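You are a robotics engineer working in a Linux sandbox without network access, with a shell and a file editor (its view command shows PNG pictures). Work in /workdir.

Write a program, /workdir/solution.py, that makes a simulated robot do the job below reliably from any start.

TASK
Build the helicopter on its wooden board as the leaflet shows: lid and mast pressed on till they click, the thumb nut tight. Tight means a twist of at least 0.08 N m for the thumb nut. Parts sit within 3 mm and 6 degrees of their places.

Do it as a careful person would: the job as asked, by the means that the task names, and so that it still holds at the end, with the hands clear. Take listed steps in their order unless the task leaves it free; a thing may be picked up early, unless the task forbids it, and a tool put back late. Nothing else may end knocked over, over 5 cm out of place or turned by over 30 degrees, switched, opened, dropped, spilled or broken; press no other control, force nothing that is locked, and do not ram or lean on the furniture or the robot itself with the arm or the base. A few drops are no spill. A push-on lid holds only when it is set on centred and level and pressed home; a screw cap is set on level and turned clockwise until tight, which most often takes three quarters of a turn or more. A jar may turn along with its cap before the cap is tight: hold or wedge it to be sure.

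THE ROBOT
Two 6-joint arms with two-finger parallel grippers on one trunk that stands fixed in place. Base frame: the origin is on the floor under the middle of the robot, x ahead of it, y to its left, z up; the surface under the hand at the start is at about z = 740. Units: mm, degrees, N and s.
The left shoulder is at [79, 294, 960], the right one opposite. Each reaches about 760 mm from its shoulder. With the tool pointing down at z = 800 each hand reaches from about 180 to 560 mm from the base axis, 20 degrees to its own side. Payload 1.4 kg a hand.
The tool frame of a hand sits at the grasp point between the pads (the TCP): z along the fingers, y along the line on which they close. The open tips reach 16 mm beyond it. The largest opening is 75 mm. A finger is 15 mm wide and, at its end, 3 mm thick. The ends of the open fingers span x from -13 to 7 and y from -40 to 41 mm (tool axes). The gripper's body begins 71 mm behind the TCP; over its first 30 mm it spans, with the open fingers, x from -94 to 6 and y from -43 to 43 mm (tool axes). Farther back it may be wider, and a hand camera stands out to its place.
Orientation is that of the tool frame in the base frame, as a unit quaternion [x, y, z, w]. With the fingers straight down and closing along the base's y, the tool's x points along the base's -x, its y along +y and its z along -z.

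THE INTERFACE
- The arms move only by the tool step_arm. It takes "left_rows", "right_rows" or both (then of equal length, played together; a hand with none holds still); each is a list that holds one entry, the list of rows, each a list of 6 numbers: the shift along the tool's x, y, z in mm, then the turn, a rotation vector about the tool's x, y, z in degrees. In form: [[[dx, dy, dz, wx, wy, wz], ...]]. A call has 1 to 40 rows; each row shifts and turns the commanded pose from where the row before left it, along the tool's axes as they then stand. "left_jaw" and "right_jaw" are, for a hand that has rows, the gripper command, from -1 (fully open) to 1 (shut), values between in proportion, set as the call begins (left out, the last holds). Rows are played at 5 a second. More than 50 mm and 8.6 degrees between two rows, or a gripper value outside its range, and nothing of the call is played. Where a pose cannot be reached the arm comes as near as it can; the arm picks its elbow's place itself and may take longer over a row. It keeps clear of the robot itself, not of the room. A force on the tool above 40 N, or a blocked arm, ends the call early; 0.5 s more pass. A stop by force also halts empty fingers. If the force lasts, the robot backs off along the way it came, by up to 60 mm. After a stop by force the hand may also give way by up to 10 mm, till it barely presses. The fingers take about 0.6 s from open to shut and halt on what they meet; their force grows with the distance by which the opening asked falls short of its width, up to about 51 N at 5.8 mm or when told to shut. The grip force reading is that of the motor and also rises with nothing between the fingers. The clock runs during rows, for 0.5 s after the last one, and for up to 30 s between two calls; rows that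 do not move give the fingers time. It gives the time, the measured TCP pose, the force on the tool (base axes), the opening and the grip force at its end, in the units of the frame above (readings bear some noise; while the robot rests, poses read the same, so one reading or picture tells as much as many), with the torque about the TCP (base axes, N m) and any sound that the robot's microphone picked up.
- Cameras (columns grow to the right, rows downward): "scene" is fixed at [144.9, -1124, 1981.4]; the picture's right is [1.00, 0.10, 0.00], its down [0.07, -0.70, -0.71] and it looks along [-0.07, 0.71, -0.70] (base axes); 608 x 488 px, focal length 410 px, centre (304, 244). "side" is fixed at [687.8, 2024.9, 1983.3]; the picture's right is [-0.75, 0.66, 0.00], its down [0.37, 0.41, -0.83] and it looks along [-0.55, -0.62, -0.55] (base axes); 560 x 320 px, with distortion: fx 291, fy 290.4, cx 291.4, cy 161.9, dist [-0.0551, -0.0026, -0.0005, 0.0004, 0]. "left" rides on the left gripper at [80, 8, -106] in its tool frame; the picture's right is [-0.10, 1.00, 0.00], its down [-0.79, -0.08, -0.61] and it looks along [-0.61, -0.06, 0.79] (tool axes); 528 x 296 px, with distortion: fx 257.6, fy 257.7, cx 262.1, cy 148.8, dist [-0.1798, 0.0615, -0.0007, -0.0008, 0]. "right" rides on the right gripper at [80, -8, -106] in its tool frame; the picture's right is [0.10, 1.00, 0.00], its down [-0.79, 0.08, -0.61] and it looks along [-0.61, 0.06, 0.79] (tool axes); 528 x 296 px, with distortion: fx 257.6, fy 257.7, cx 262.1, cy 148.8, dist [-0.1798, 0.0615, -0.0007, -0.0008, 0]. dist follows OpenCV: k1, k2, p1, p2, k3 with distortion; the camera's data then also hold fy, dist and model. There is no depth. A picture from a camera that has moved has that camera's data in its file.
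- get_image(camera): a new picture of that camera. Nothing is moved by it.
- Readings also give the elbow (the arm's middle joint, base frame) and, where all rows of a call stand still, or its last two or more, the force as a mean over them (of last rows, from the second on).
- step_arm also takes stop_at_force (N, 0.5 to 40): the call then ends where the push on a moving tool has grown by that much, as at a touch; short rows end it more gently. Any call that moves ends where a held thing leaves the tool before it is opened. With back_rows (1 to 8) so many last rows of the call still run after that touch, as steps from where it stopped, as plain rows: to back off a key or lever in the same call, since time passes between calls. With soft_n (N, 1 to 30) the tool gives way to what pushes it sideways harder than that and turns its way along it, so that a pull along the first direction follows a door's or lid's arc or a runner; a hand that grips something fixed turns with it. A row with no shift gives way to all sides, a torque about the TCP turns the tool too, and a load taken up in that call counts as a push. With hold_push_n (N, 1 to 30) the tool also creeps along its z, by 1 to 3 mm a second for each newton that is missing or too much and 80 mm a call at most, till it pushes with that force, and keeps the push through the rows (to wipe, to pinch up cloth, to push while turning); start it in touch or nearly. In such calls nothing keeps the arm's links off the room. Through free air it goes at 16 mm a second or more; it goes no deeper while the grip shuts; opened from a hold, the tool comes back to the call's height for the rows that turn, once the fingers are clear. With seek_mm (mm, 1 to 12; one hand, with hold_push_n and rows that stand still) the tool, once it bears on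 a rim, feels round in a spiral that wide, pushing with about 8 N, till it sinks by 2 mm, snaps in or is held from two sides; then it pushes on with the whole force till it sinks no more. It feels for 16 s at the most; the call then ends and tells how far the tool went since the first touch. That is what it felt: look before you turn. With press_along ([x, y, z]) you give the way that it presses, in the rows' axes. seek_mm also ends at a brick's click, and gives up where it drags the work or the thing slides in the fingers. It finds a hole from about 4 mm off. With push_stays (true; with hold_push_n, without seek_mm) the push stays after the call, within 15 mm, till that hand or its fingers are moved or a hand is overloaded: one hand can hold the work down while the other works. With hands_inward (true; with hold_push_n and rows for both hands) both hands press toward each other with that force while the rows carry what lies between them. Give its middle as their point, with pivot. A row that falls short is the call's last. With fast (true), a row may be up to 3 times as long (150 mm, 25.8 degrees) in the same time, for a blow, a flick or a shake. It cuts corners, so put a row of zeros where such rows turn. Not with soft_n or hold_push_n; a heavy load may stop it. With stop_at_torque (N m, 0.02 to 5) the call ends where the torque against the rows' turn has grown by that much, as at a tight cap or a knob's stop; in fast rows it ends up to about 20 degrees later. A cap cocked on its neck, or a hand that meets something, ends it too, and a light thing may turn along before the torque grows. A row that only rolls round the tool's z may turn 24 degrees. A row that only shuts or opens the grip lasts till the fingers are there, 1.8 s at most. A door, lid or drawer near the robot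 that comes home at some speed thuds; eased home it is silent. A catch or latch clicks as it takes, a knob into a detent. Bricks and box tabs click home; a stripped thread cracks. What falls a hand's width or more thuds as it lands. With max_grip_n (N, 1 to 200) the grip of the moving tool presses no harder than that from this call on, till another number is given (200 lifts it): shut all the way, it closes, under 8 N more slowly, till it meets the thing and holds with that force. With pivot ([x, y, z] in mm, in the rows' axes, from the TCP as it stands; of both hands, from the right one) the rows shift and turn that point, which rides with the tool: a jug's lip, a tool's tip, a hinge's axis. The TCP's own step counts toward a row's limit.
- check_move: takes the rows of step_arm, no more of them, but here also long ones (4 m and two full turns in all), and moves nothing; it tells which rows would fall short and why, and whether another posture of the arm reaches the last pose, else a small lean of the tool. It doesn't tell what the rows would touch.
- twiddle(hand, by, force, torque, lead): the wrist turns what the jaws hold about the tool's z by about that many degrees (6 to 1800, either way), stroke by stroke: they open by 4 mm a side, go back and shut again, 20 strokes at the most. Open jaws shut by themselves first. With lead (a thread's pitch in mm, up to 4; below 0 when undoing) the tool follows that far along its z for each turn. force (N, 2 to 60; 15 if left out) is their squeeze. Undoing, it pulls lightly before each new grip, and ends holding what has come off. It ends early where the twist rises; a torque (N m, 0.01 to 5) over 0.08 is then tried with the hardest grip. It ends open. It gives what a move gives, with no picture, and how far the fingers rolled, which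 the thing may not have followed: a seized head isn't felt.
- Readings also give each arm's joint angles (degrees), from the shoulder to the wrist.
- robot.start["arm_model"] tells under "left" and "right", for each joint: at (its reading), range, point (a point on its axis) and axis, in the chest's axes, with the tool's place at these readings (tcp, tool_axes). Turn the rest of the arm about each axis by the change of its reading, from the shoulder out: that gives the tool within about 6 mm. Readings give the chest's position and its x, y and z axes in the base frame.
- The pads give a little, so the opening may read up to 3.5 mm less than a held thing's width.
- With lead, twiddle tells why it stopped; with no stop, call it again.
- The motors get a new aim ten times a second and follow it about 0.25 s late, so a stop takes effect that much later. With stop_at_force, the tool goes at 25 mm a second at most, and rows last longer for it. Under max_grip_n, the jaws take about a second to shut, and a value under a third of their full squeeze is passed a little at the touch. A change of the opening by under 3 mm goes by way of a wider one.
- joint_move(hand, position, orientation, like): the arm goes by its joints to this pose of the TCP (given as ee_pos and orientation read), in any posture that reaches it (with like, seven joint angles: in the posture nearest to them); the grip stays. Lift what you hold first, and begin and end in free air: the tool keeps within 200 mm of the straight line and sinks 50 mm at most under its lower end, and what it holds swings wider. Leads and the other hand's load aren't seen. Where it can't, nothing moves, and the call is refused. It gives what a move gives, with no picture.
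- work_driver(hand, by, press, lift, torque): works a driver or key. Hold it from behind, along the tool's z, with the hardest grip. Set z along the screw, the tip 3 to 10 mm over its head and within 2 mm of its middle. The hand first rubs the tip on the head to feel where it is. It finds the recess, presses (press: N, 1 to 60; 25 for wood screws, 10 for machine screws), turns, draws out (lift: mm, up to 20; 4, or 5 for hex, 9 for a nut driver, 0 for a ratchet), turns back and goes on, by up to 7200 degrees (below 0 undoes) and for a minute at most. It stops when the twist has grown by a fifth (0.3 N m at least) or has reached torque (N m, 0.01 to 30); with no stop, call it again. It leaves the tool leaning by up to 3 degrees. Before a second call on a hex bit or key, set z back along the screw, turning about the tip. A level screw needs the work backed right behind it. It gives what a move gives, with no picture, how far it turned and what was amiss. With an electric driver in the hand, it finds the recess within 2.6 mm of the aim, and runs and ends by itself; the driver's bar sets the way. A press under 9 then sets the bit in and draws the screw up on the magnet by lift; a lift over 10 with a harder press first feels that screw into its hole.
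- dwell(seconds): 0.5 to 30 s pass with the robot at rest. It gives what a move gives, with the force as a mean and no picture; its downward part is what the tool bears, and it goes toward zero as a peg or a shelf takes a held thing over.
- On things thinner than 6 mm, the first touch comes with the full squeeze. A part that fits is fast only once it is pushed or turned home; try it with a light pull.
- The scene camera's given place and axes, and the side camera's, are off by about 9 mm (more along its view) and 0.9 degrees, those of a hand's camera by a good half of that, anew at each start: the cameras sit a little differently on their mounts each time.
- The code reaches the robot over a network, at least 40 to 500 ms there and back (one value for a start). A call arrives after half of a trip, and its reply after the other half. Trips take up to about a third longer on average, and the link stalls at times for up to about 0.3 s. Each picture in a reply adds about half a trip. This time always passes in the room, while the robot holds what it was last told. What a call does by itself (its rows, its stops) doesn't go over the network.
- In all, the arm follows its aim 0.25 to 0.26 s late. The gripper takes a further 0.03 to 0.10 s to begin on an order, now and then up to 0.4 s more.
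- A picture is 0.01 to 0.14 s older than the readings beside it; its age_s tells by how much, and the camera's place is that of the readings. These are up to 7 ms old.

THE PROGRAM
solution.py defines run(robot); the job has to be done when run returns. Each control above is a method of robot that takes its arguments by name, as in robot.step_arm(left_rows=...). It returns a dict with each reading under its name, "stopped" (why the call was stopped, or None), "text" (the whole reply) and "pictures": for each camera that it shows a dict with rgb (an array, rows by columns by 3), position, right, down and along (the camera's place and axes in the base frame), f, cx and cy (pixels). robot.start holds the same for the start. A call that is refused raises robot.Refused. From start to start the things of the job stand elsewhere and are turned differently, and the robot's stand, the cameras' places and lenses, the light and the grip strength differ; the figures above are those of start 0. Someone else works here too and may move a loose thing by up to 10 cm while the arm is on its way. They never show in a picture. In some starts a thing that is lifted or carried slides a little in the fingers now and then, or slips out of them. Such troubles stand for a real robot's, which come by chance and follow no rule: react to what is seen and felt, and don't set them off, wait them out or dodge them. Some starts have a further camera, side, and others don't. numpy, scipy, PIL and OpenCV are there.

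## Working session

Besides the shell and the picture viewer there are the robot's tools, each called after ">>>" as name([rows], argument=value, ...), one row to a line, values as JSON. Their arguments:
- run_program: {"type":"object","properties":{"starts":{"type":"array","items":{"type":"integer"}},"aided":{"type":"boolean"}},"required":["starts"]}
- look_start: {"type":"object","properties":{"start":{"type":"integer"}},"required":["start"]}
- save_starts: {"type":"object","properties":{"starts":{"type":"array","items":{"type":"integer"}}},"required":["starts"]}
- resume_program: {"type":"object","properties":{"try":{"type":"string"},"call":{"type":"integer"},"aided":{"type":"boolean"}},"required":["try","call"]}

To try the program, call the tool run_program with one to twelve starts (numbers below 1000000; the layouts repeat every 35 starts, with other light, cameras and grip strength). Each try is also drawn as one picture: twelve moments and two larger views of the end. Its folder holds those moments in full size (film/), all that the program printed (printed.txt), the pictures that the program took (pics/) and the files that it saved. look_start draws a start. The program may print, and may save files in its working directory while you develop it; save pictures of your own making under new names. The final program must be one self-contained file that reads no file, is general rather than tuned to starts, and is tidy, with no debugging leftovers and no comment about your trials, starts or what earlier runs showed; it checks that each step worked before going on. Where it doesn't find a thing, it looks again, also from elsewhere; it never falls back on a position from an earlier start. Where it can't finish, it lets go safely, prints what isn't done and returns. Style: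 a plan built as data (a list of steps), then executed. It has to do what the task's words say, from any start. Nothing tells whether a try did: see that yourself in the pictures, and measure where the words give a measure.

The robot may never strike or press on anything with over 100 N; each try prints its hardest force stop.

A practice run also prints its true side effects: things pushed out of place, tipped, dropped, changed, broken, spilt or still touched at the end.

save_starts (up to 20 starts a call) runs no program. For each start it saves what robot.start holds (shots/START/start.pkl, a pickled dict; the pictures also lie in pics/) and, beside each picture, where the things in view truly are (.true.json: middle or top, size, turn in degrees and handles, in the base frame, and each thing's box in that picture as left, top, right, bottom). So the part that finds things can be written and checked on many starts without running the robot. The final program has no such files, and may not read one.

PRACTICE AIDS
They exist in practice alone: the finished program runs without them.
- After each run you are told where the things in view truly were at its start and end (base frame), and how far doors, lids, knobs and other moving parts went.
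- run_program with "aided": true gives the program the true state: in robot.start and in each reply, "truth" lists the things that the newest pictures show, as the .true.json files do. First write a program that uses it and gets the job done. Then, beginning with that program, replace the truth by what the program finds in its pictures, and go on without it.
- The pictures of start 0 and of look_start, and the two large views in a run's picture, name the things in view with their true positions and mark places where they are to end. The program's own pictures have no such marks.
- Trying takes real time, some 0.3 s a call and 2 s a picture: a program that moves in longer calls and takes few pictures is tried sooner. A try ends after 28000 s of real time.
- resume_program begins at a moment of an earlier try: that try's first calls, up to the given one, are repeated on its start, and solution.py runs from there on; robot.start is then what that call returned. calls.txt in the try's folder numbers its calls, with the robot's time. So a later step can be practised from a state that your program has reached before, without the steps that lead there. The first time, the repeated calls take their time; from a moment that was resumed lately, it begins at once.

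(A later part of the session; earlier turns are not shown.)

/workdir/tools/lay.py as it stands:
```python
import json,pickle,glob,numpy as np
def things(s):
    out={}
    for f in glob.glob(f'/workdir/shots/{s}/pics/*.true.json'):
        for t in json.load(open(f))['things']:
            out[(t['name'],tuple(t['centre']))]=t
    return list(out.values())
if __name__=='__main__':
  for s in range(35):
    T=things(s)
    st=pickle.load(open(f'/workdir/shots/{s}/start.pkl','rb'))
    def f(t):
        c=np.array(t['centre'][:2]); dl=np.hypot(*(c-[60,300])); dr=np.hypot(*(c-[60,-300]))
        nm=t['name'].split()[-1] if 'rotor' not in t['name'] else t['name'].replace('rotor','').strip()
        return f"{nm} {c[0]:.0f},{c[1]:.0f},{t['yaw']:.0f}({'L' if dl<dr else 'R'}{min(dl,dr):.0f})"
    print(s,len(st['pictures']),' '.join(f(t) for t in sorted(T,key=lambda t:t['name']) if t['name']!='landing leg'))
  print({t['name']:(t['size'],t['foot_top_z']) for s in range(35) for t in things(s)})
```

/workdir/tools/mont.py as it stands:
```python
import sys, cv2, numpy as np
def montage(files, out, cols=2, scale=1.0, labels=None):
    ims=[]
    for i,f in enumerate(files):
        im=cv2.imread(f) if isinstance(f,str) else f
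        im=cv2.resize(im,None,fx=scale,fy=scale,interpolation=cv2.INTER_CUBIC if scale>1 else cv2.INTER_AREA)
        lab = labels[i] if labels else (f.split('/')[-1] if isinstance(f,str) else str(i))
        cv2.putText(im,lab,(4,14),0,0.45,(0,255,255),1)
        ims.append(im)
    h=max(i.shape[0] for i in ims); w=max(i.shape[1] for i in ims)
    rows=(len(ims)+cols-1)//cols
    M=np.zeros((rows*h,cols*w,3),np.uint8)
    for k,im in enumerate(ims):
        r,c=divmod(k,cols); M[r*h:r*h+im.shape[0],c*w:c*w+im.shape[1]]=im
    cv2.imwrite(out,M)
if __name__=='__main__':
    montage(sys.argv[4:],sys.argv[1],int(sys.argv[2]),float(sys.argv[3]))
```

View /workdir/tmp/m.png

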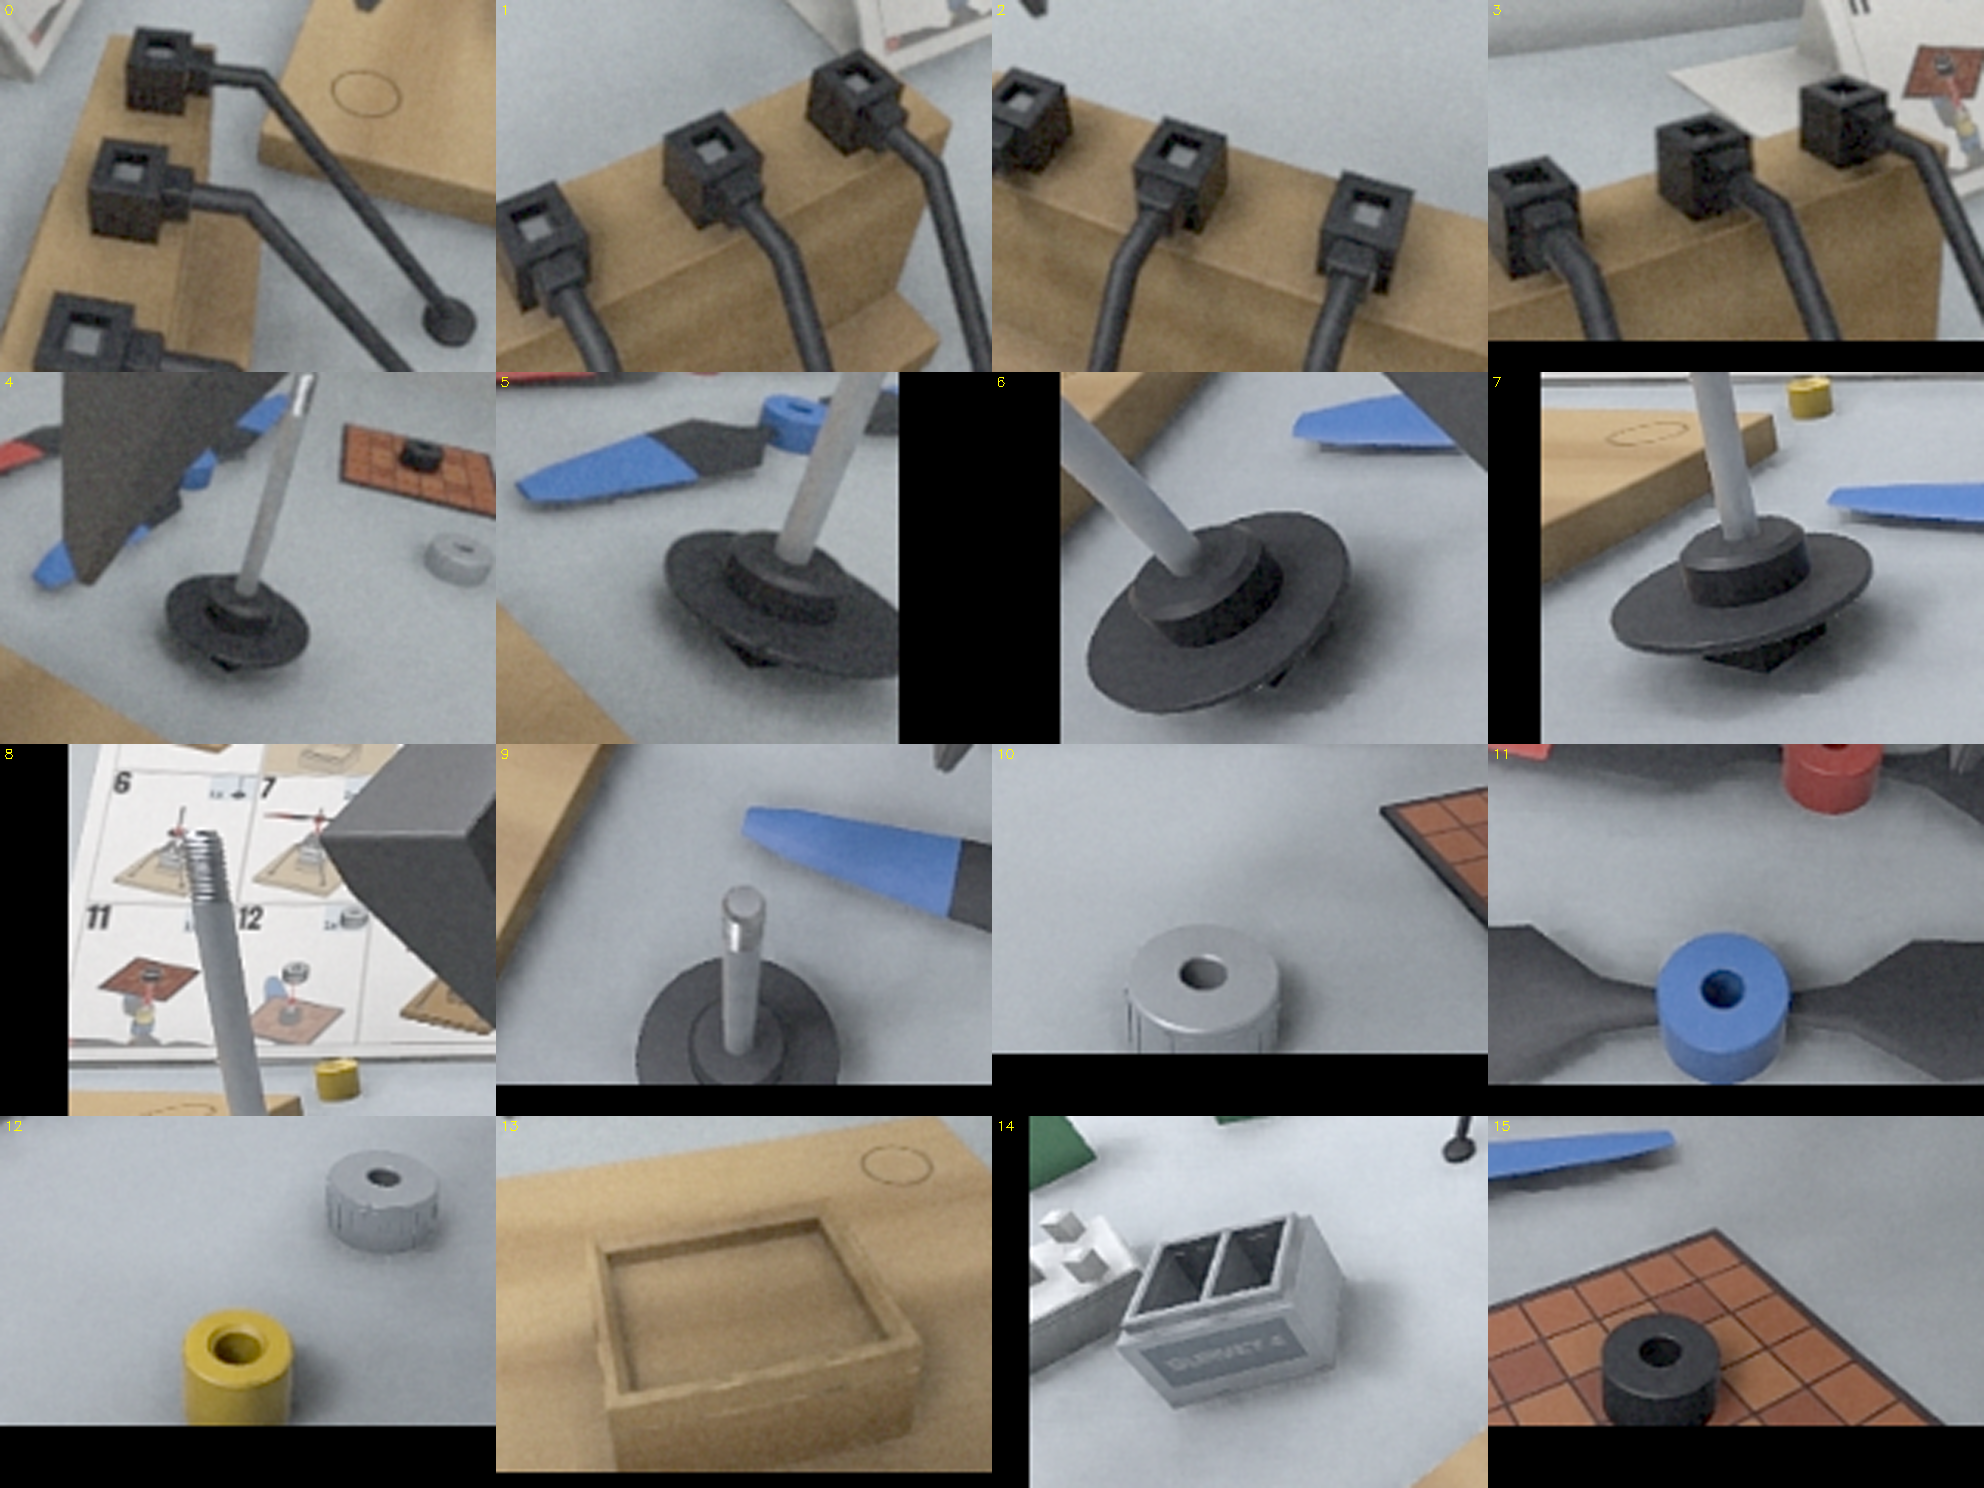

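```bash
cd /workdir && mkdir -p src
cat > src/a_geom.py <<'E'
import itertools

import cv2
import numpy as np
from scipy.spatial import ConvexHull
from scipy.spatial.transform import Rotation

# ---------------------------------------------------------------- geometry

DOWN = np.diag([-1.0, 1.0, -1.0])
UP = np.array([0.0, 0.0, 1.0])


def turn(vec):
    """Rotation matrix of a rotation vector in degrees."""
    return cv2.Rodrigues(np.radians(np.asarray(vec, float)))[0]


def turn_of(R):
    """Rotation vector in degrees of a rotation matrix."""
    return np.degrees(Rotation.from_matrix(R[:3, :3]).as_rotvec())


def pose(p=(0, 0, 0), R=None):
    T = np.eye(4)
    T[:3, 3] = p
    if R is not None:
        T[:3, :3] = R
    return T


def flat(x, y, z, yaw=0.0):
    return pose((x, y, z), turn((0, 0, yaw)))


def inv(T):
    return pose(-T[:3, :3].T @ T[:3, 3], T[:3, :3].T)


def apply(T, P):
    return np.asarray(P, float) @ T[:3, :3].T + T[:3, 3]


def step_of(d):
    """Pose of a shift and a turn, six numbers in mm and degrees."""
    return pose(d[:3], turn(d[3:]))


def gap(A, B):
    """The six numbers that lead from pose A to pose B, in A's axes."""
    D = inv(A) @ B
    return np.r_[D[:3, 3], turn_of(D)]


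def shifted(T, d):
    return pose(T[:3, 3] + d, T[:3, :3])


def blend(A, B, s):
    return pose(A[:3, 3] + s * (B[:3, 3] - A[:3, 3]), A[:3, :3] @ turn(s * gap(A, B)[3:]))


def yaw_of(T):
    return np.degrees(np.arctan2(T[1, 0] - T[0, 1], T[0, 0] + T[1, 1]))


def tilt_of(T):
    return np.degrees(np.arccos(np.clip(T[2, 2], -1, 1)))


def wrap(angle, period=360.0):
    return (angle + period / 2) % period - period / 2


def unit(v):
    v = np.asarray(v, float)
    return v / np.maximum(np.linalg.norm(v, axis=-1, keepdims=True), 1e-12)


def norm(v):
    return float(np.linalg.norm(v))


E
cat > src/b_shape.py <<'E'
# ---------------------------------------------------------------- shapes


def rect(w, d, z, x=0.0, y=0.0):
    return np.array([(x + a * w / 2, y + b * d / 2, z) for a, b in ((1, 1), (-1, 1), (-1, -1), (1, -1))])


def ring(r, z, x=0.0, y=0.0, n=24):
    a = np.arange(n) * 2 * np.pi / n
    r = r * (1 + 3.3 / n ** 2)
    return np.c_[x + r * np.cos(a), y + r * np.sin(a), np.full(n, float(z))]


def box(w, d, z0, z1, x=0.0, y=0.0):
    return np.vstack([rect(w, d, z0, x, y), rect(w, d, z1, x, y)])


def drum(r, z0, z1, x=0.0, y=0.0, n=24):
    return np.vstack([ring(r, z0, x, y, n), ring(r, z1, x, y, n)])


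def rod(r, a, b, n=16):
    a, b = np.array(a, float), np.array(b, float)
    z = unit(b - a)
    x = unit(np.cross((0.0, 1.0, 0.0), z))
    return apply(pose(a, np.c_[x, np.cross(z, x), z]), drum(r, 0, norm(b - a), n=n))


class Solid:
    """A convex piece: its planes, and its edges with the two faces that meet there."""

    def __init__(self, points):
        hull = ConvexHull(points)
        self.points = points[hull.vertices]
        self.planes = hull.equations[np.unique(hull.equations.round(4) + 0.0, axis=0, return_index=True)[1]]
        self.middle = (self.points.min(0) + self.points.max(0)) / 2
        self.radius = np.linalg.norm(self.points - self.middle, axis=1).max()
        normals, self.edges = hull.equations[:, :3], []
        for i, (corners, others) in enumerate(zip(hull.simplices, hull.neighbors)):
            for k, j in enumerate(others):
                if j > i and normals[i] @ normals[j] < 0.9999:
                    a, b = points[np.delete(corners, k)]
                    self.edges.append((a, b, normals[i], normals[j]))

    def depth(self, P):
        """Signed distance of points from the surface, nearly; negative inside."""
        return (P @ self.planes[:, :3].T + self.planes[:, 3]).max(-1)

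    def hides(self, eye, P, grow):
        """Which of the points lie behind this piece, as seen from the eye."""
        D = P - eye
        along = np.clip(D @ (self.middle - eye) / (D * D).sum(1), 0, 1)
        near = np.linalg.norm(eye + along[:, None] * D - self.middle, axis=1) < self.radius + 2 * max(grow, 0)
        rate = D[near] @ self.planes[:, :3].T
        rate[np.abs(rate) < 1e-9] = 1e-9
        t = (grow - self.planes[:, 3] - self.planes[:, :3] @ eye) / rate
        enter = np.where(rate < 0, t, 0).max(1, initial=0)
        leave = np.where(rate > 0, t, 1).min(1, initial=1)
        near[near] = enter < leave
        return near


class Shape:
    """Convex pieces whose edges show in pictures, plain ones that only hide, and outlines on them."""

    def __init__(self, solids, plain=(), outlines=(), spacing=1.5):
        self.solids = [Solid(np.array(s, float)) for s in solids]
        edges = [e for s in self.solids for e in s.edges]
        self.solids += [Solid(np.array(s, float)) for s in plain]
        for line, facing in outlines:
            edges += [(a, b, facing, facing) for a, b in zip(line, np.roll(line, -1, 0))][:len(line) - (len(line) == 2)]
        rows = []
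        for a, b, m, n in edges:
            count = max(1, round(norm(b - a) / spacing))
            rows += [np.r_[a + (b - a) * (k + 0.5) / count, unit(b - a), m, n, norm(b - a) / count] for k in range(count)]
        rows = np.array(rows).reshape(-1, 13)
        self.P, self.tangent, self.face_a, self.face_b = (rows[:, k:k + 3] for k in (0, 3, 6, 9))
        self.length = rows[:, 12]
        bend = (self.face_a * self.face_b).sum(1)
        self.sharp = (bend < 0.85) | (bend > 0.9999)
        self.points = np.vstack([s.points for s in self.solids])


class Body:
    """A shape at a pose, with how far (mm, degrees, along its own axes) it may lie from there."""

    def __init__(self, shape, T, sigma=None, grow=-0.15):
        self.shape, self.T, self.grow = shape, T.copy(), grow
        self.sigma = None if sigma is None else np.array(sigma, float)


E
cat > src/c_vision.py <<'E'
# ---------------------------------------------------------------- vision


class View:
    """A picture with its camera's lens and pose."""

    def __init__(self, picture, T, sigma=None):
        self.T, self.sigma = T.copy(), None if sigma is None else np.array(sigma, float)
        self.rgb = np.asarray(picture["rgb"], np.float32)
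        self.size = np.array(self.rgb.shape[1::-1])
        self.f = np.array([picture["f"], picture.get("fy", picture["f"])])
        self.centre = np.array([picture["cx"], picture["cy"]]) - 0.5
        self.dist = np.array(picture.get("dist", np.zeros(5)), float)
        smooth = cv2.GaussianBlur(np.sqrt(self.rgb + 12) * 22, (0, 0), 0.6)
        self.slope = [cv2.Sobel(smooth, cv2.CV_32F, *d, scale=1 / 8) for d in ((1, 0), (0, 1))]
        self.grain = max(0.5, float(np.percentile(np.linalg.norm(self.slope[0], axis=2), 30)))
        self.maps = {}
        self.covers = []

    def pixels(self, C):
        """Pixels of points in the camera's frame."""
        x, y = np.moveaxis(C[..., :2] / np.maximum(C[..., 2:], 1e-3), -1, 0)
        k1, k2, p1, p2, k3 = self.dist
        r = x * x + y * y
        s = np.minimum(r, 2.2)
        k = 1 + s * (k1 + s * (k2 + s * k3))
        u = x * k + 2 * p1 * x * y + p2 * (s + 2 * x * x)
        v = y * k + 2 * p2 * x * y + p1 * (s + 2 * y * y)
        return np.where((r < 4)[..., None], np.stack([u, v], -1) * self.f + self.centre, -1e4)

    def project(self, P):
        return self.pixels(apply(inv(self.T), P))

    def inside(self, uv, margin=2.0):
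        return ((uv > margin) & (uv < self.size - 1 - margin)).all(-1)

    def rays(self, uv):
        K = np.array([[self.f[0], 0, self.centre[0]], [0, self.f[1], self.centre[1]], [0, 0, 1]])
        stop = (cv2.TERM_CRITERIA_COUNT, 20, 0)
        xy = cv2.undistortPointsIter(np.reshape(uv, (-1, 1, 2)).astype(float), K, self.dist, None, None, stop)[:, 0]
        return unit(np.c_[xy, np.ones(len(xy))]) @ self.T[:3, :3].T

    def on_plane(self, uv, z):
        D = self.rays(uv)
        return self.T[:3, 3] + D * ((z - self.T[2, 3]) / np.minimum(D[:, 2], -1e-3))[:, None]

    def hidden(self, P, bodies):
        out = np.zeros(len(P), bool)
        for body in list(bodies) + [Body(shape, self.T @ T, grow=grow) for shape, T, grow in self.covers]:
            back = inv(body.T)
            Q, eye = apply(back, P), apply(back, self.T[:3, 3])
            for solid in body.shape.solids:
                out |= solid.hides(eye, Q, body.grow)
        return out

    def edge_map(self, reach):
        """For eight directions, how clearly an edge runs within that many pixels of each pixel."""
        if reach not in self.maps:
            if reach == 0:
                layers = []
                for a in np.arange(8) * np.pi / 8:
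                    across = np.linalg.norm(self.slope[0] * np.cos(a) + self.slope[1] * np.sin(a), axis=2)
                    along = np.linalg.norm(self.slope[1] * np.cos(a) - self.slope[0] * np.sin(a), axis=2)
                    kernel = cv2.warpAffine(np.pad(np.ones((5, 1), np.float32), ((1, 1), (3, 3))),
                                            cv2.getRotationMatrix2D((3, 3), -np.degrees(a), 1), (7, 7))
                    m = np.maximum(cv2.filter2D(across - along, -1, kernel / kernel.sum()) - 0.5 * self.grain, 0)
                    peak = m / np.maximum(cv2.dilate(m, np.ones((3, 3))), 1e-3)
                    layers.append(m / (m + 3 * self.grain) * peak ** 2)
            else:
                disc = cv2.getStructuringElement(cv2.MORPH_ELLIPSE, (2 * reach + 1,) * 2)
                layers = [cv2.GaussianBlur(cv2.dilate(m, disc), (0, 0), 0.6 * reach) for m in self.edge_map(0)]
            self.maps[reach] = np.array(layers, np.float32)
        return self.maps[reach]


class Edges:
    """The points on a body's edges that a view shows, and how they move with the body."""

    def __init__(self, view, body, others=(), pitch=2.0, margin=2.0):
        s = body.shape
        to_camera = inv(view.T) @ body.T
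        sight = unit(apply(inv(to_camera), np.zeros(3)) - s.P)
        a, b = (s.face_a * sight).sum(1), (s.face_b * sight).sum(1)
        index = np.flatnonzero((a * b < 0) | (s.sharp & (np.maximum(a, b) > 0.05)))
        index = index[view.inside(view.pixels(apply(to_camera, s.P[index])), margin)]
        C = apply(to_camera, s.P[index])
        run = (view.pixels(C + 0.1 * s.tangent[index] @ to_camera[:3, :3].T) - view.pixels(C)) / 0.1
        covered = np.cumsum(np.linalg.norm(run, axis=1) * s.length[index]) // pitch
        keep = np.diff(covered, prepend=-1) > 0
        self.whole = int(keep.sum())
        keep[keep] = ~view.hidden(apply(body.T, s.P[index[keep]]), [body] + [o for o in others if o is not body])
        self.view, self.body, self.P = view, body, s.P[index[keep]]
        self.normal = unit(run[keep])[:, ::-1] * (1, -1)
        self.update()

    def update(self):
        """Pixels, and their change with a step of the body or of the camera, each in its own axes."""
        to_camera = inv(self.view.T) @ self.body.T
        C = apply(to_camera, self.P)
        self.uv = self.view.pixels(C)
        lens = np.stack([self.view.pixels(C + 0.01 * e) - self.uv for e in np.eye(3)], -1) / 0.01
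        moved = lens @ to_camera[:3, :3]
        self.by_body = np.concatenate([moved, np.radians(np.cross(self.P[:, None], moved))], -1)
        self.by_view = -np.concatenate([lens, np.radians(np.cross(C[:, None], lens))], -1)

    def scores(self, uv, reach):
        """Summed edge strength at the points, for a stack of places that they may have."""
        layer = np.round(np.arctan2(self.normal[:, 1], self.normal[:, 0]) * 8 / np.pi).astype(int) % 8
        u, v = np.moveaxis(np.clip(uv + 0.5, 0, self.view.size - 1).astype(int), -1, 0)
        return (self.view.edge_map(reach)[layer, v, u] * self.view.inside(uv, 0)).sum(-1)

    def measure(self, reach):
        """Finds the three clearest edges across each point; keeps where they lie and how clear they are."""
        s = np.arange(-reach - 0.5, reach + 0.6, 0.5)
        tangent = self.normal[:, ::-1] * (1, -1)
        at = (self.uv[:, None, None] + s[None, :, None, None] * self.normal[:, None, None]
              + np.array([-1.2, 0, 1.2])[None, None, :, None] * tangent[:, None, None]).astype(np.float32)
        at = at.reshape(len(self.P), -1, 2)
        gx, gy = (cv2.remap(g, at, None, cv2.INTER_CUBIC).reshape(len(self.P), len(s), 3, 3).mean(2) for g in self.view.slope)
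        nx, ny = self.normal[:, 0, None, None], self.normal[:, 1, None, None]
        m, along = np.linalg.norm(gx * nx + gy * ny, axis=2), np.linalg.norm(gy * nx - gx * ny, axis=2)
        left, mid, right = m[:, :-2], m[:, 1:-1], m[:, 2:]
        clear = np.maximum(mid - along[:, 1:-1] - 0.7 * self.view.grain, 0) * ((mid > left) & (mid >= right))
        offset = s[1:-1] + 0.25 * (right - left) / np.maximum(2 * mid - left - right, 1e-6)
        best = np.argsort(-clear / (1 + (s[1:-1] / reach) ** 2), axis=1)[:, :3]
        clear = np.take_along_axis(clear, best, 1)
        self.clear = clear / (clear + 3 * self.view.grain)
        self.found = (self.uv * self.normal).sum(1)[:, None] + np.clip(np.take_along_axis(offset, best, 1), -reach, reach)

    def residuals(self, width):
        r = self.found - (self.uv * self.normal).sum(1)[:, None]
        w = self.clear / (1 + (r / width) ** 2) ** 2
        pick = np.arange(len(r)), w.argmax(1)
        return r[pick], w[pick]


def search(view, body, others=(), camera=False, count=3000, spread=1.0):
    """Moves the body (or the camera) to where, within its doubt, the body's edges fit the picture best."""
    mover = view if camera else body
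    edges = Edges(view, body, others, pitch=3.0, margin=-10)
    if len(edges.P) > 250:
        edges = Edges(view, body, others, pitch=3.0 * len(edges.P) / 250, margin=-10)
    if len(edges.P) < 6:
        return 0.0
    J = (edges.by_view if camera else edges.by_body) * mover.sigma * spread
    pixels = np.einsum("nij,nik->jk", J, J) / len(J)
    rng = np.random.default_rng(0)
    Z = np.vstack([np.zeros(6), 1.2 * rng.normal(size=(count, 6))])
    for reach, keep in ((3, 60), (2, 30), (1, 12), (1, 4), (0, 1)):
        score = edges.scores(edges.uv + np.einsum("nij,kj->kni", J, Z), reach) / len(J) - 0.004 * (Z * Z).sum(1)
        Z = Z[np.argsort(-score)[:keep]]
        if keep > 1:
            scatter = np.linalg.cholesky(np.linalg.inv(4 * np.eye(6) + pixels / (0.55 * reach) ** 2))
            Z = np.vstack([Z, np.repeat(Z, 900 // keep, 0) + rng.normal(size=(900 // keep * keep, 6)) @ scatter.T])
    mover.T = mover.T @ step_of(Z[0] * mover.sigma * spread)
    return float(score.max())


def refine(views, bodies, others=(), priors=None, reaches=(3.0, 2.0, 1.5)):
    """Fits all views and bodies that have a doubt to the edges in the pictures, together.

    Leaves on each body its share of edge points that were found (match) and their number (seen), and on each
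    of the fitted things the information matrix of the pictures (info).
    """
    free = [x for x in list(views) + list(bodies) if x.sigma is not None]
    slot = {id(x): slice(6 * i, 6 * i + 6) for i, x in enumerate(free)}
    priors = {id(x): T for x, T in priors or ()}
    home = [priors.get(id(x), x.T.copy()) for x in free]
    firm = np.concatenate([1 / np.maximum(x.sigma, 1e-3) ** 2 for x in free] + [np.zeros(0)])
    sets, H = [], np.zeros((len(firm),) * 2)
    for reach in reaches:
        sets = [Edges(v, b, list(bodies) + list(others)) for v in views for b in bodies]
        sets = [e for e in sets if len(e.P) > 2]
        for e in sets:
            e.measure(reach)
        for width in np.linspace(0.7 * reach, 0.45 * reach, 4) if free else ():
            H, g = np.zeros((len(firm),) * 2), np.zeros(len(firm))
            for e in sets:
                r, w = e.residuals(width)
                J = np.zeros((len(r), len(firm)))
                for x, by in ((e.body, e.by_body), (e.view, e.by_view)):
                    if id(x) in slot:
                        J[:, slot[id(x)]] = np.einsum("ni,nij->nj", e.normal, by)
                H += J.T @ (J * w[:, None])
                g += J.T @ (w * r)
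            pull = np.concatenate([gap(x.T, T) for x, T in zip(free, home)])
            d = np.linalg.solve(H + np.diag(firm), g + firm * pull)
            for x in free:
                x.T = x.T @ step_of(d[slot[id(x)]])
            for e in sets:
                e.update()
    for x in list(views) + list(bodies):
        weights = [e.residuals(1.0)[1] for e in sets if x is e.view or x is e.body]
        x.seen = sum(map(len, weights))
        x.match = sum(w.sum() for w in weights) / max(x.seen, 1)
        if id(x) in slot:
            x.info = H[slot[id(x)], slot[id(x)]]
    return sets


E
cat > tools/dev.py <<'E'
import sys,glob,pickle,json,os,time
sys.path.insert(0,'/workdir/tools')
_src=''.join(open(f).read() for f in sorted(glob.glob('/workdir/src/*.py')))
open('/workdir/tmp/_all.py','w').write(_src)
exec(compile(_src,'/workdir/tmp/_all.py','exec'))
from mont import montage
from lay import things
np.set_printoptions(precision=2,suppress=True,linewidth=200)
def camT(p): return pose(p['position'],Rotation.from_matrix(np.c_[p['right'],p['down'],p['along']]).as_matrix())
def overlay(view,bodies,others=(),scale=3,crop=None,gam=0.7,pad=15,size=None):
    E=[Edges(view,b,list(bodies)+list(others),pitch=2.0) for b in bodies]
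    im=(255*(view.rgb[:,:,::-1]/255)**gam).astype(np.uint8)
    x0=y0=0
    if crop is True:
        uv=np.vstack([e.uv for e in E])
        if len(uv)==0: uv=np.array([[0,0],[500,290]])
        lo=np.maximum(uv.min(0)-pad,0).astype(int); hi=np.minimum(uv.max(0)+pad,view.size).astype(int); crop=(*lo,*hi)
    if crop: x0,y0,x1,y1=crop; im=im[y0:y1,x0:x1]
    if size: scale=min(size[0]/im.shape[1],size[1]/im.shape[0])
    im=cv2.resize(im,None,fx=scale,fy=scale,interpolation=cv2.INTER_CUBIC)
    cols=[(0,0,255),(0,255,0),(255,0,255),(255,255,0),(0,255,255),(255,0,0)]
    for k,e in enumerate(E):
        for u,v in (e.uv-(x0,y0)+0.5)*scale-0.5: cv2.circle(im,(int(u*16),int(v*16)),12,cols[k%6],-1,cv2.LINE_AA,4)
    return im
def shapefit(make,p0,items,iters=6,free=None,verbose=True,sig=3.0):
    """items: list of (views,bodies(list; first use the fitted shape),others). Joint Gauss-Newton on shape parameters and poses."""
    p=dict(p0); free=free or list(p)
    for it in range(iters):
        S=make(**p); reach=3.0 if it<iters-3 else 1.5
        dS=[]
        for k in free:
            S2=make(**{**p,k:p[k]+0.01}); dS.append(S2)
        from scipy.spatial import cKDTree
        tr=cKDTree(np.c_[S.P,np.abs(S.tangent)])
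        dP=[]
        for S2 in dS:
            dd,j=cKDTree(np.c_[S2.P,np.abs(S2.tangent)]).query(np.c_[S.P,np.abs(S.tangent)])
            d=(S2.P[j]-S.P); d-=S.tangent*(d*S.tangent).sum(1,keepdims=True); d[np.linalg.norm(d,axis=1)>0.05]=0
            dP.append(d/0.01)
        dP=np.stack(dP,-1); tr=cKDTree(S.P)
        n=len(free); Hs=np.eye(n)/sig**2; gs=np.array([(p0[k]-p[k]) for k in free])/sig**2
        for views,bodies,others in items:
            for b in bodies:
                if getattr(b,'fit',False): b.shape=S
            fr=[x for x in views+bodies if x.sigma is not None]
            for x in fr:
                if not hasattr(x,'home'): x.home=x.T.copy()
            sets=refine(views,bodies,others,priors=[(x,x.home) for x in fr],reaches=(reach,))
            N=n+6*len(fr); H=np.zeros((N,N)); g=np.zeros(N)
            for i,x in enumerate(fr):
                f=1/np.maximum(x.sigma,1e-3)**2; s=slice(n+6*i,n+6*i+6); H[s,s]+=np.diag(f); g[s]+=f*gap(x.T,x.home)
            for e in sets:
                r,w=e.residuals(0.5*reach); J=np.zeros((len(r),N))
                for i,x in enumerate(fr):
                    if x is e.body: J[:,n+6*i:n+6*i+6]=np.einsum('ni,nij->nj',e.normal,e.by_body)
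                    if x is e.view: J[:,n+6*i:n+6*i+6]=np.einsum('ni,nij->nj',e.normal,e.by_view)
                if e.body.shape is S:
                    J[:,:n]=np.einsum('ni,nij,njk->nk',e.normal,e.by_body[:,:,:3],dP[tr.query(e.P)[1]])
                H+=J.T@(J*w[:,None]); g+=J.T@(w*r)
            if fr:
                X=np.linalg.solve(H[n:,n:],np.c_[H[n:,:n],g[n:]])
                Hs+=H[:n,:n]-H[:n,n:]@X[:,:n]; gs+=g[:n]-H[:n,n:]@X[:,n]
            else: Hs+=H; gs+=g
        d=np.linalg.solve(Hs,gs)*1.3
        for k,v in zip(free,d): p[k]+=v
    sd=np.sqrt(np.diag(np.linalg.inv(Hs)))
    if verbose: print(' '.join(f'{k}={p[k]:.2f}({s:.2f})' for k,s in zip(free,sd)))
    return p
E
cat > tmp/k.py <<'E'
import sys; sys.path.insert(0,'tools')
from dev import *
L=pickle.load(open('runs/005_start0/log.pkl','rb'))
def board(t=14,w=56,d=66,pw=47,pd=57,h=50,W=220):
    return Shape([box(W,W,0,t),box(w,d,t,h)],outlines=[(rect(pw,pd,h),UP)])
items=[];ims=[]
for i in [8,13,14,15,16,17,18,19,21,22,23,24]:
    p=L[i]['p']['pictures'][L[i]['h']]
    v=View(p,camT(p),[4,4,4,2,2,2]); b=Body(board(),flat(465,-20,740)); b.fit=True
    t=time.time(); T0=v.T.copy()
    s=search(v,b,camera=True,count=10000); refine([v],[b],priors=[(v,T0)]); print(i,s,v.match,gap(T0,v.T),v.grain,time.time()-t)
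    items.append(([v],[b],[])); ims.append(overlay(v,[b],crop=True,size=(500,330)))
montage(ims,'tmp/m.png',4)
E
python3 tmp/k.py
```

```text
8 0.3729505419707683 0.42149774913440696 [ 1.47 -2.72  6.4  -0.56  1.14  0.16] 1.129427194595337 0.4048435688018799
13 0.34651129711947903 0.48070501791649767 [ 0.22 -6.02 10.32 -0.71  0.92 -0.4 ] 1.1678211688995361 0.3276684284210205
14 0.340803116498629 0.48975725852231305 [ 4.07 -5.35 10.43 -0.23  0.38 -0.98] 1.1683272123336792 0.3176279067993164
15 0.36006364169106136 0.46346226513800015 [-2.81 -3.39 10.11 -0.12  1.31  0.28] 1.172558307647705 0.317425012588501
16 0.327725464031342 0.35815988993243975 [ 4.24 -3.73  8.02 -0.02  0.13 -0.43] 1.1349042654037476 0.3136157989501953
17 0.38312502636991913 0.5004873857859037 [-0.79 -4.28  9.33 -0.61  1.06 -0.49] 1.1140419244766235 0.32051682472229004
18 0.29304571546654706 0.3974823464120289 [-6.32  6.14  3.53 -3.26  0.48  1.1 ] 0.8853003978729248 0.30798935890197754
19 0.287453242572533 0.4581089478237757 [-4.51 12.93 -0.67 -3.4  -0.24  1.54] 0.8096032738685608 0.31590867042541504
21 0.32840603538188684 0.5238495797512853 [-1.62 -0.26  6.15 -4.92  1.06  1.21] 0.8886395692825317 0.2971365451812744
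22 0.2618159378587198 0.4670251050638441 [-1.98  0.8   4.98 -5.04 -0.53 -1.47] 0.9279186129570007 0.29075121879577637
23 0.3638247538947835 0.5902102697164395 [ 6.76  2.58 -1.3  -4.57  0.33  3.44] 0.757415235042572 0.29366016387939453
24 0.2800327098889878 0.5370494172023346 [ 4.03  2.18  7.61 -5.2  -0.17  0.81] 0.882163941860199 0.3006014823913574
```

View /workdir/tmp/m.png

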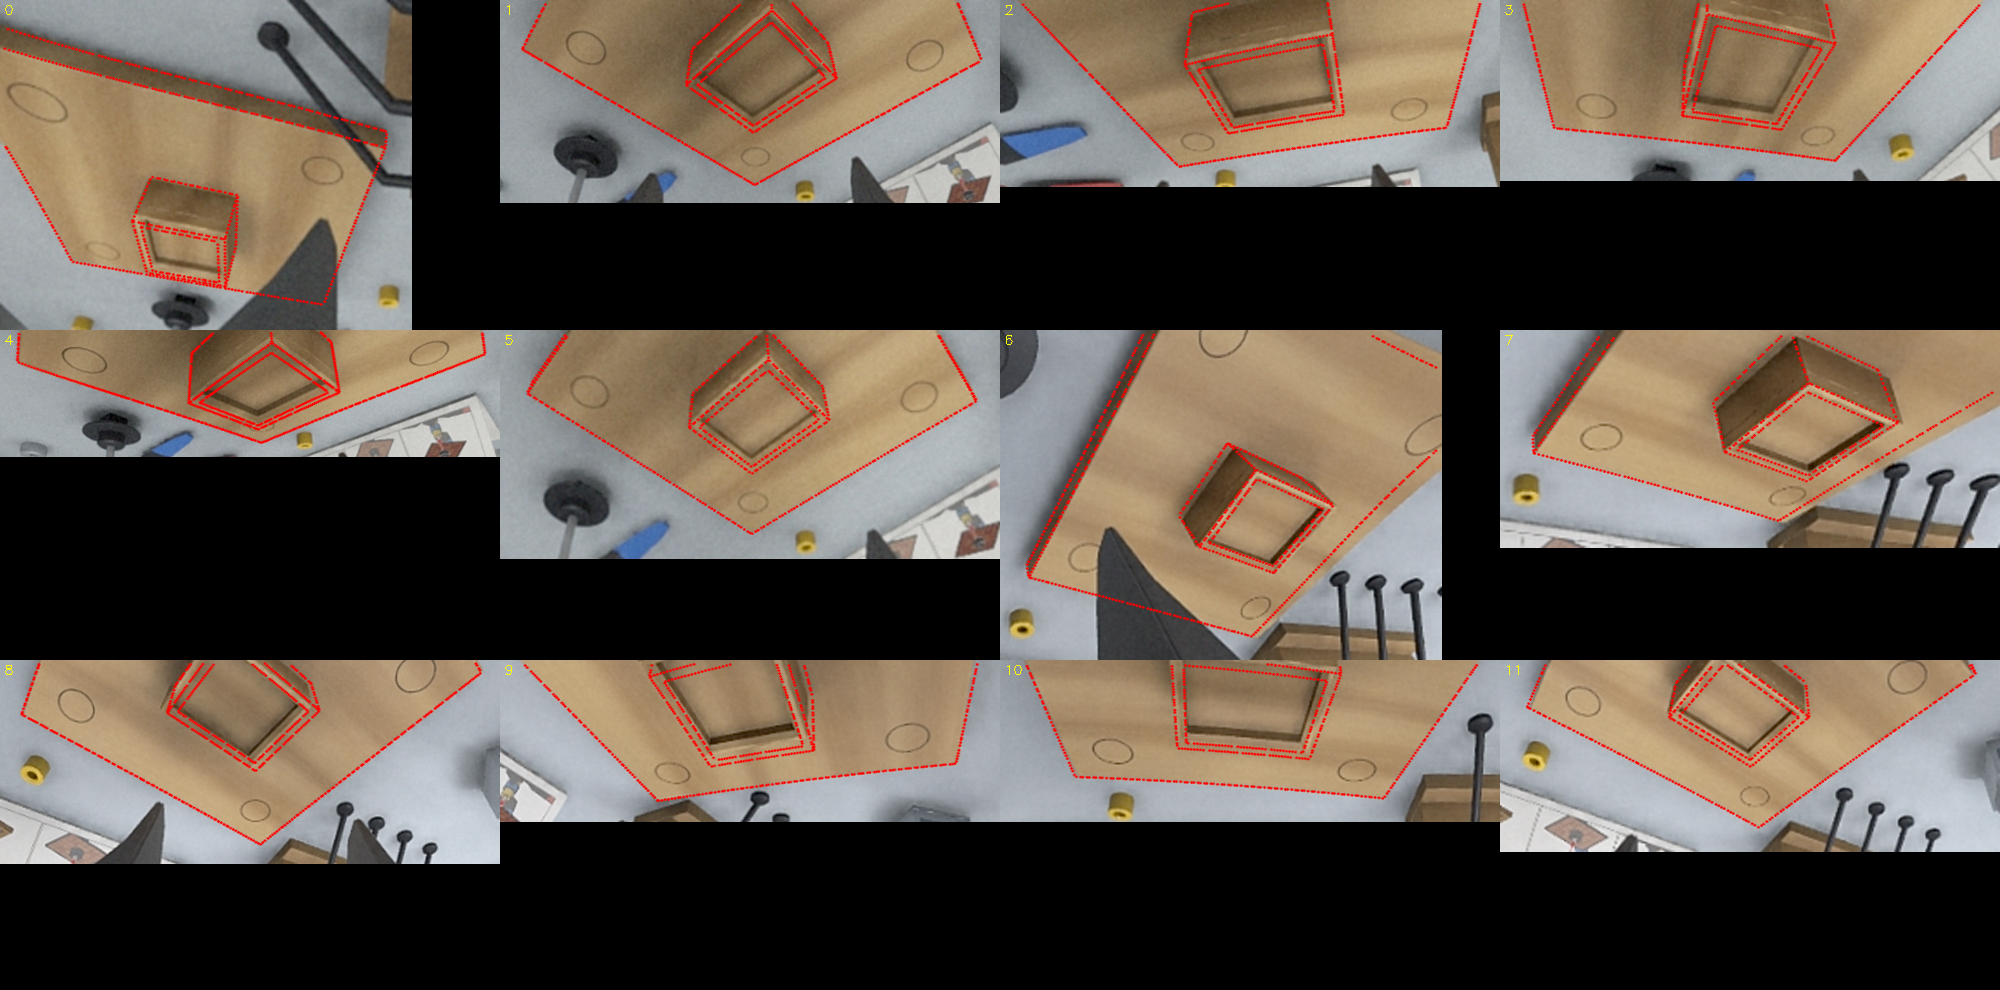

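```bash
cd /workdir && cat > tmp/k.py <<'E'
import sys; sys.path.insert(0,'tools')
from dev import *
L=pickle.load(open('runs/005_start0/log.pkl','rb'))
def board(t=18,w=56,d=66,pw=47,pd=57,h=50,W=220,fl=44):
    a,b=(w+pw)/4,(d+pd)/4
    walls=[box((w-pw)/2,d,fl,h,x=s*a) for s in (1,-1)]+[box(w,(d-pd)/2,fl,h,y=s*b) for s in (1,-1)]
    S=Shape([box(W,W,0,t)],plain=walls+[box(w,d,t,fl)],outlines=[(rect(pw,pd,h),UP),(rect(w,d,h),UP),(rect(w,d,t),UP),(rect(pw,pd,fl),UP)]+[(np.array([p,p+(0,0,h-t)]),unit(np.sign(p)*(1,1,0))) for p in rect(w,d,t)])
    return S
for t0 in (18,20):
  items=[];ims=[]
  for i in [8,13,14,15,16,17,18,19,21,22,23,24]:
    p=L[i]['p']['pictures'][L[i]['h']]
    v=View(p,camT(p),[4,4,4,2,2,2]); b=Body(board(t=t0),flat(465,-20,740)); b.fit=True
    v.home=v.T.copy()
    s=search(v,b,camera=True,count=10000); refine([v],[b],priors=[(v,v.home)])
    items.append(([v],[b],[]))
  p=shapefit(board,dict(t=t0,w=56,d=66,pw=47,pd=57,h=50,W=220,fl=44),items,free=['t','w','d','pw','pd','fl'],iters=10)
  print([round(v.match,2) for (v,),_,_ in items])
for (v,),(b,),_ in items:
    print(gap(v.home,v.T))
    ims.append(overlay(v,[b],crop=True,size=(660,300)))
montage(ims,'tmp/m.png',3)
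E
python3 tmp/k.py
```

```text
t=20.78(0.10) w=54.33(0.12) d=64.71(0.13) pw=48.07(0.10) pd=57.37(0.13) fl=44.28(0.11)
[np.float64(0.56), np.float64(0.62), np.float64(0.57), np.float64(0.58), np.float64(0.47), np.float64(0.66), np.float64(0.64), np.float64(0.71), np.float64(0.65), np.float64(0.59), np.float64(0.6), np.float64(0.64)]
t=21.46(0.10) w=54.53(0.12) d=65.04(0.13) pw=48.04(0.10) pd=57.69(0.13) fl=44.40(0.09)
[np.float64(0.56), np.float64(0.64), np.float64(0.59), np.float64(0.59), np.float64(0.6), np.float64(0.68), np.float64(0.64), np.float64(0.68), np.float64(0.63), np.float64(0.58), np.float64(0.74), np.float64(0.77)]
[ 2.35  3.28  3.   -0.55  1.04  0.09]
[ 2.69  0.06  6.51 -0.75  0.54 -0.53]
[ 3.33 -1.43  4.97 -0.89  0.49 -0.86]
[ 4.54  1.51  6.45 -0.5   0.12 -0.27]
[ 3.57  0.08  4.94 -0.85  0.39 -0.44]
[ 1.55  2.17  5.68 -0.59  0.75 -0.56]
[ 3.59 -1.34  1.63 -5.46 -1.13  0.4 ]
[ 3.6   5.46 -3.54 -5.8  -1.33  0.53]
[ 5.67  1.73 -0.5  -5.6  -0.13  0.77]
[ 3.23  4.64 -0.59 -5.66 -1.62 -1.62]
[10.97  7.87 -5.21 -4.91 -0.4   3.1 ]
[11.58  5.93  1.62 -5.61 -1.11  0.28]
```

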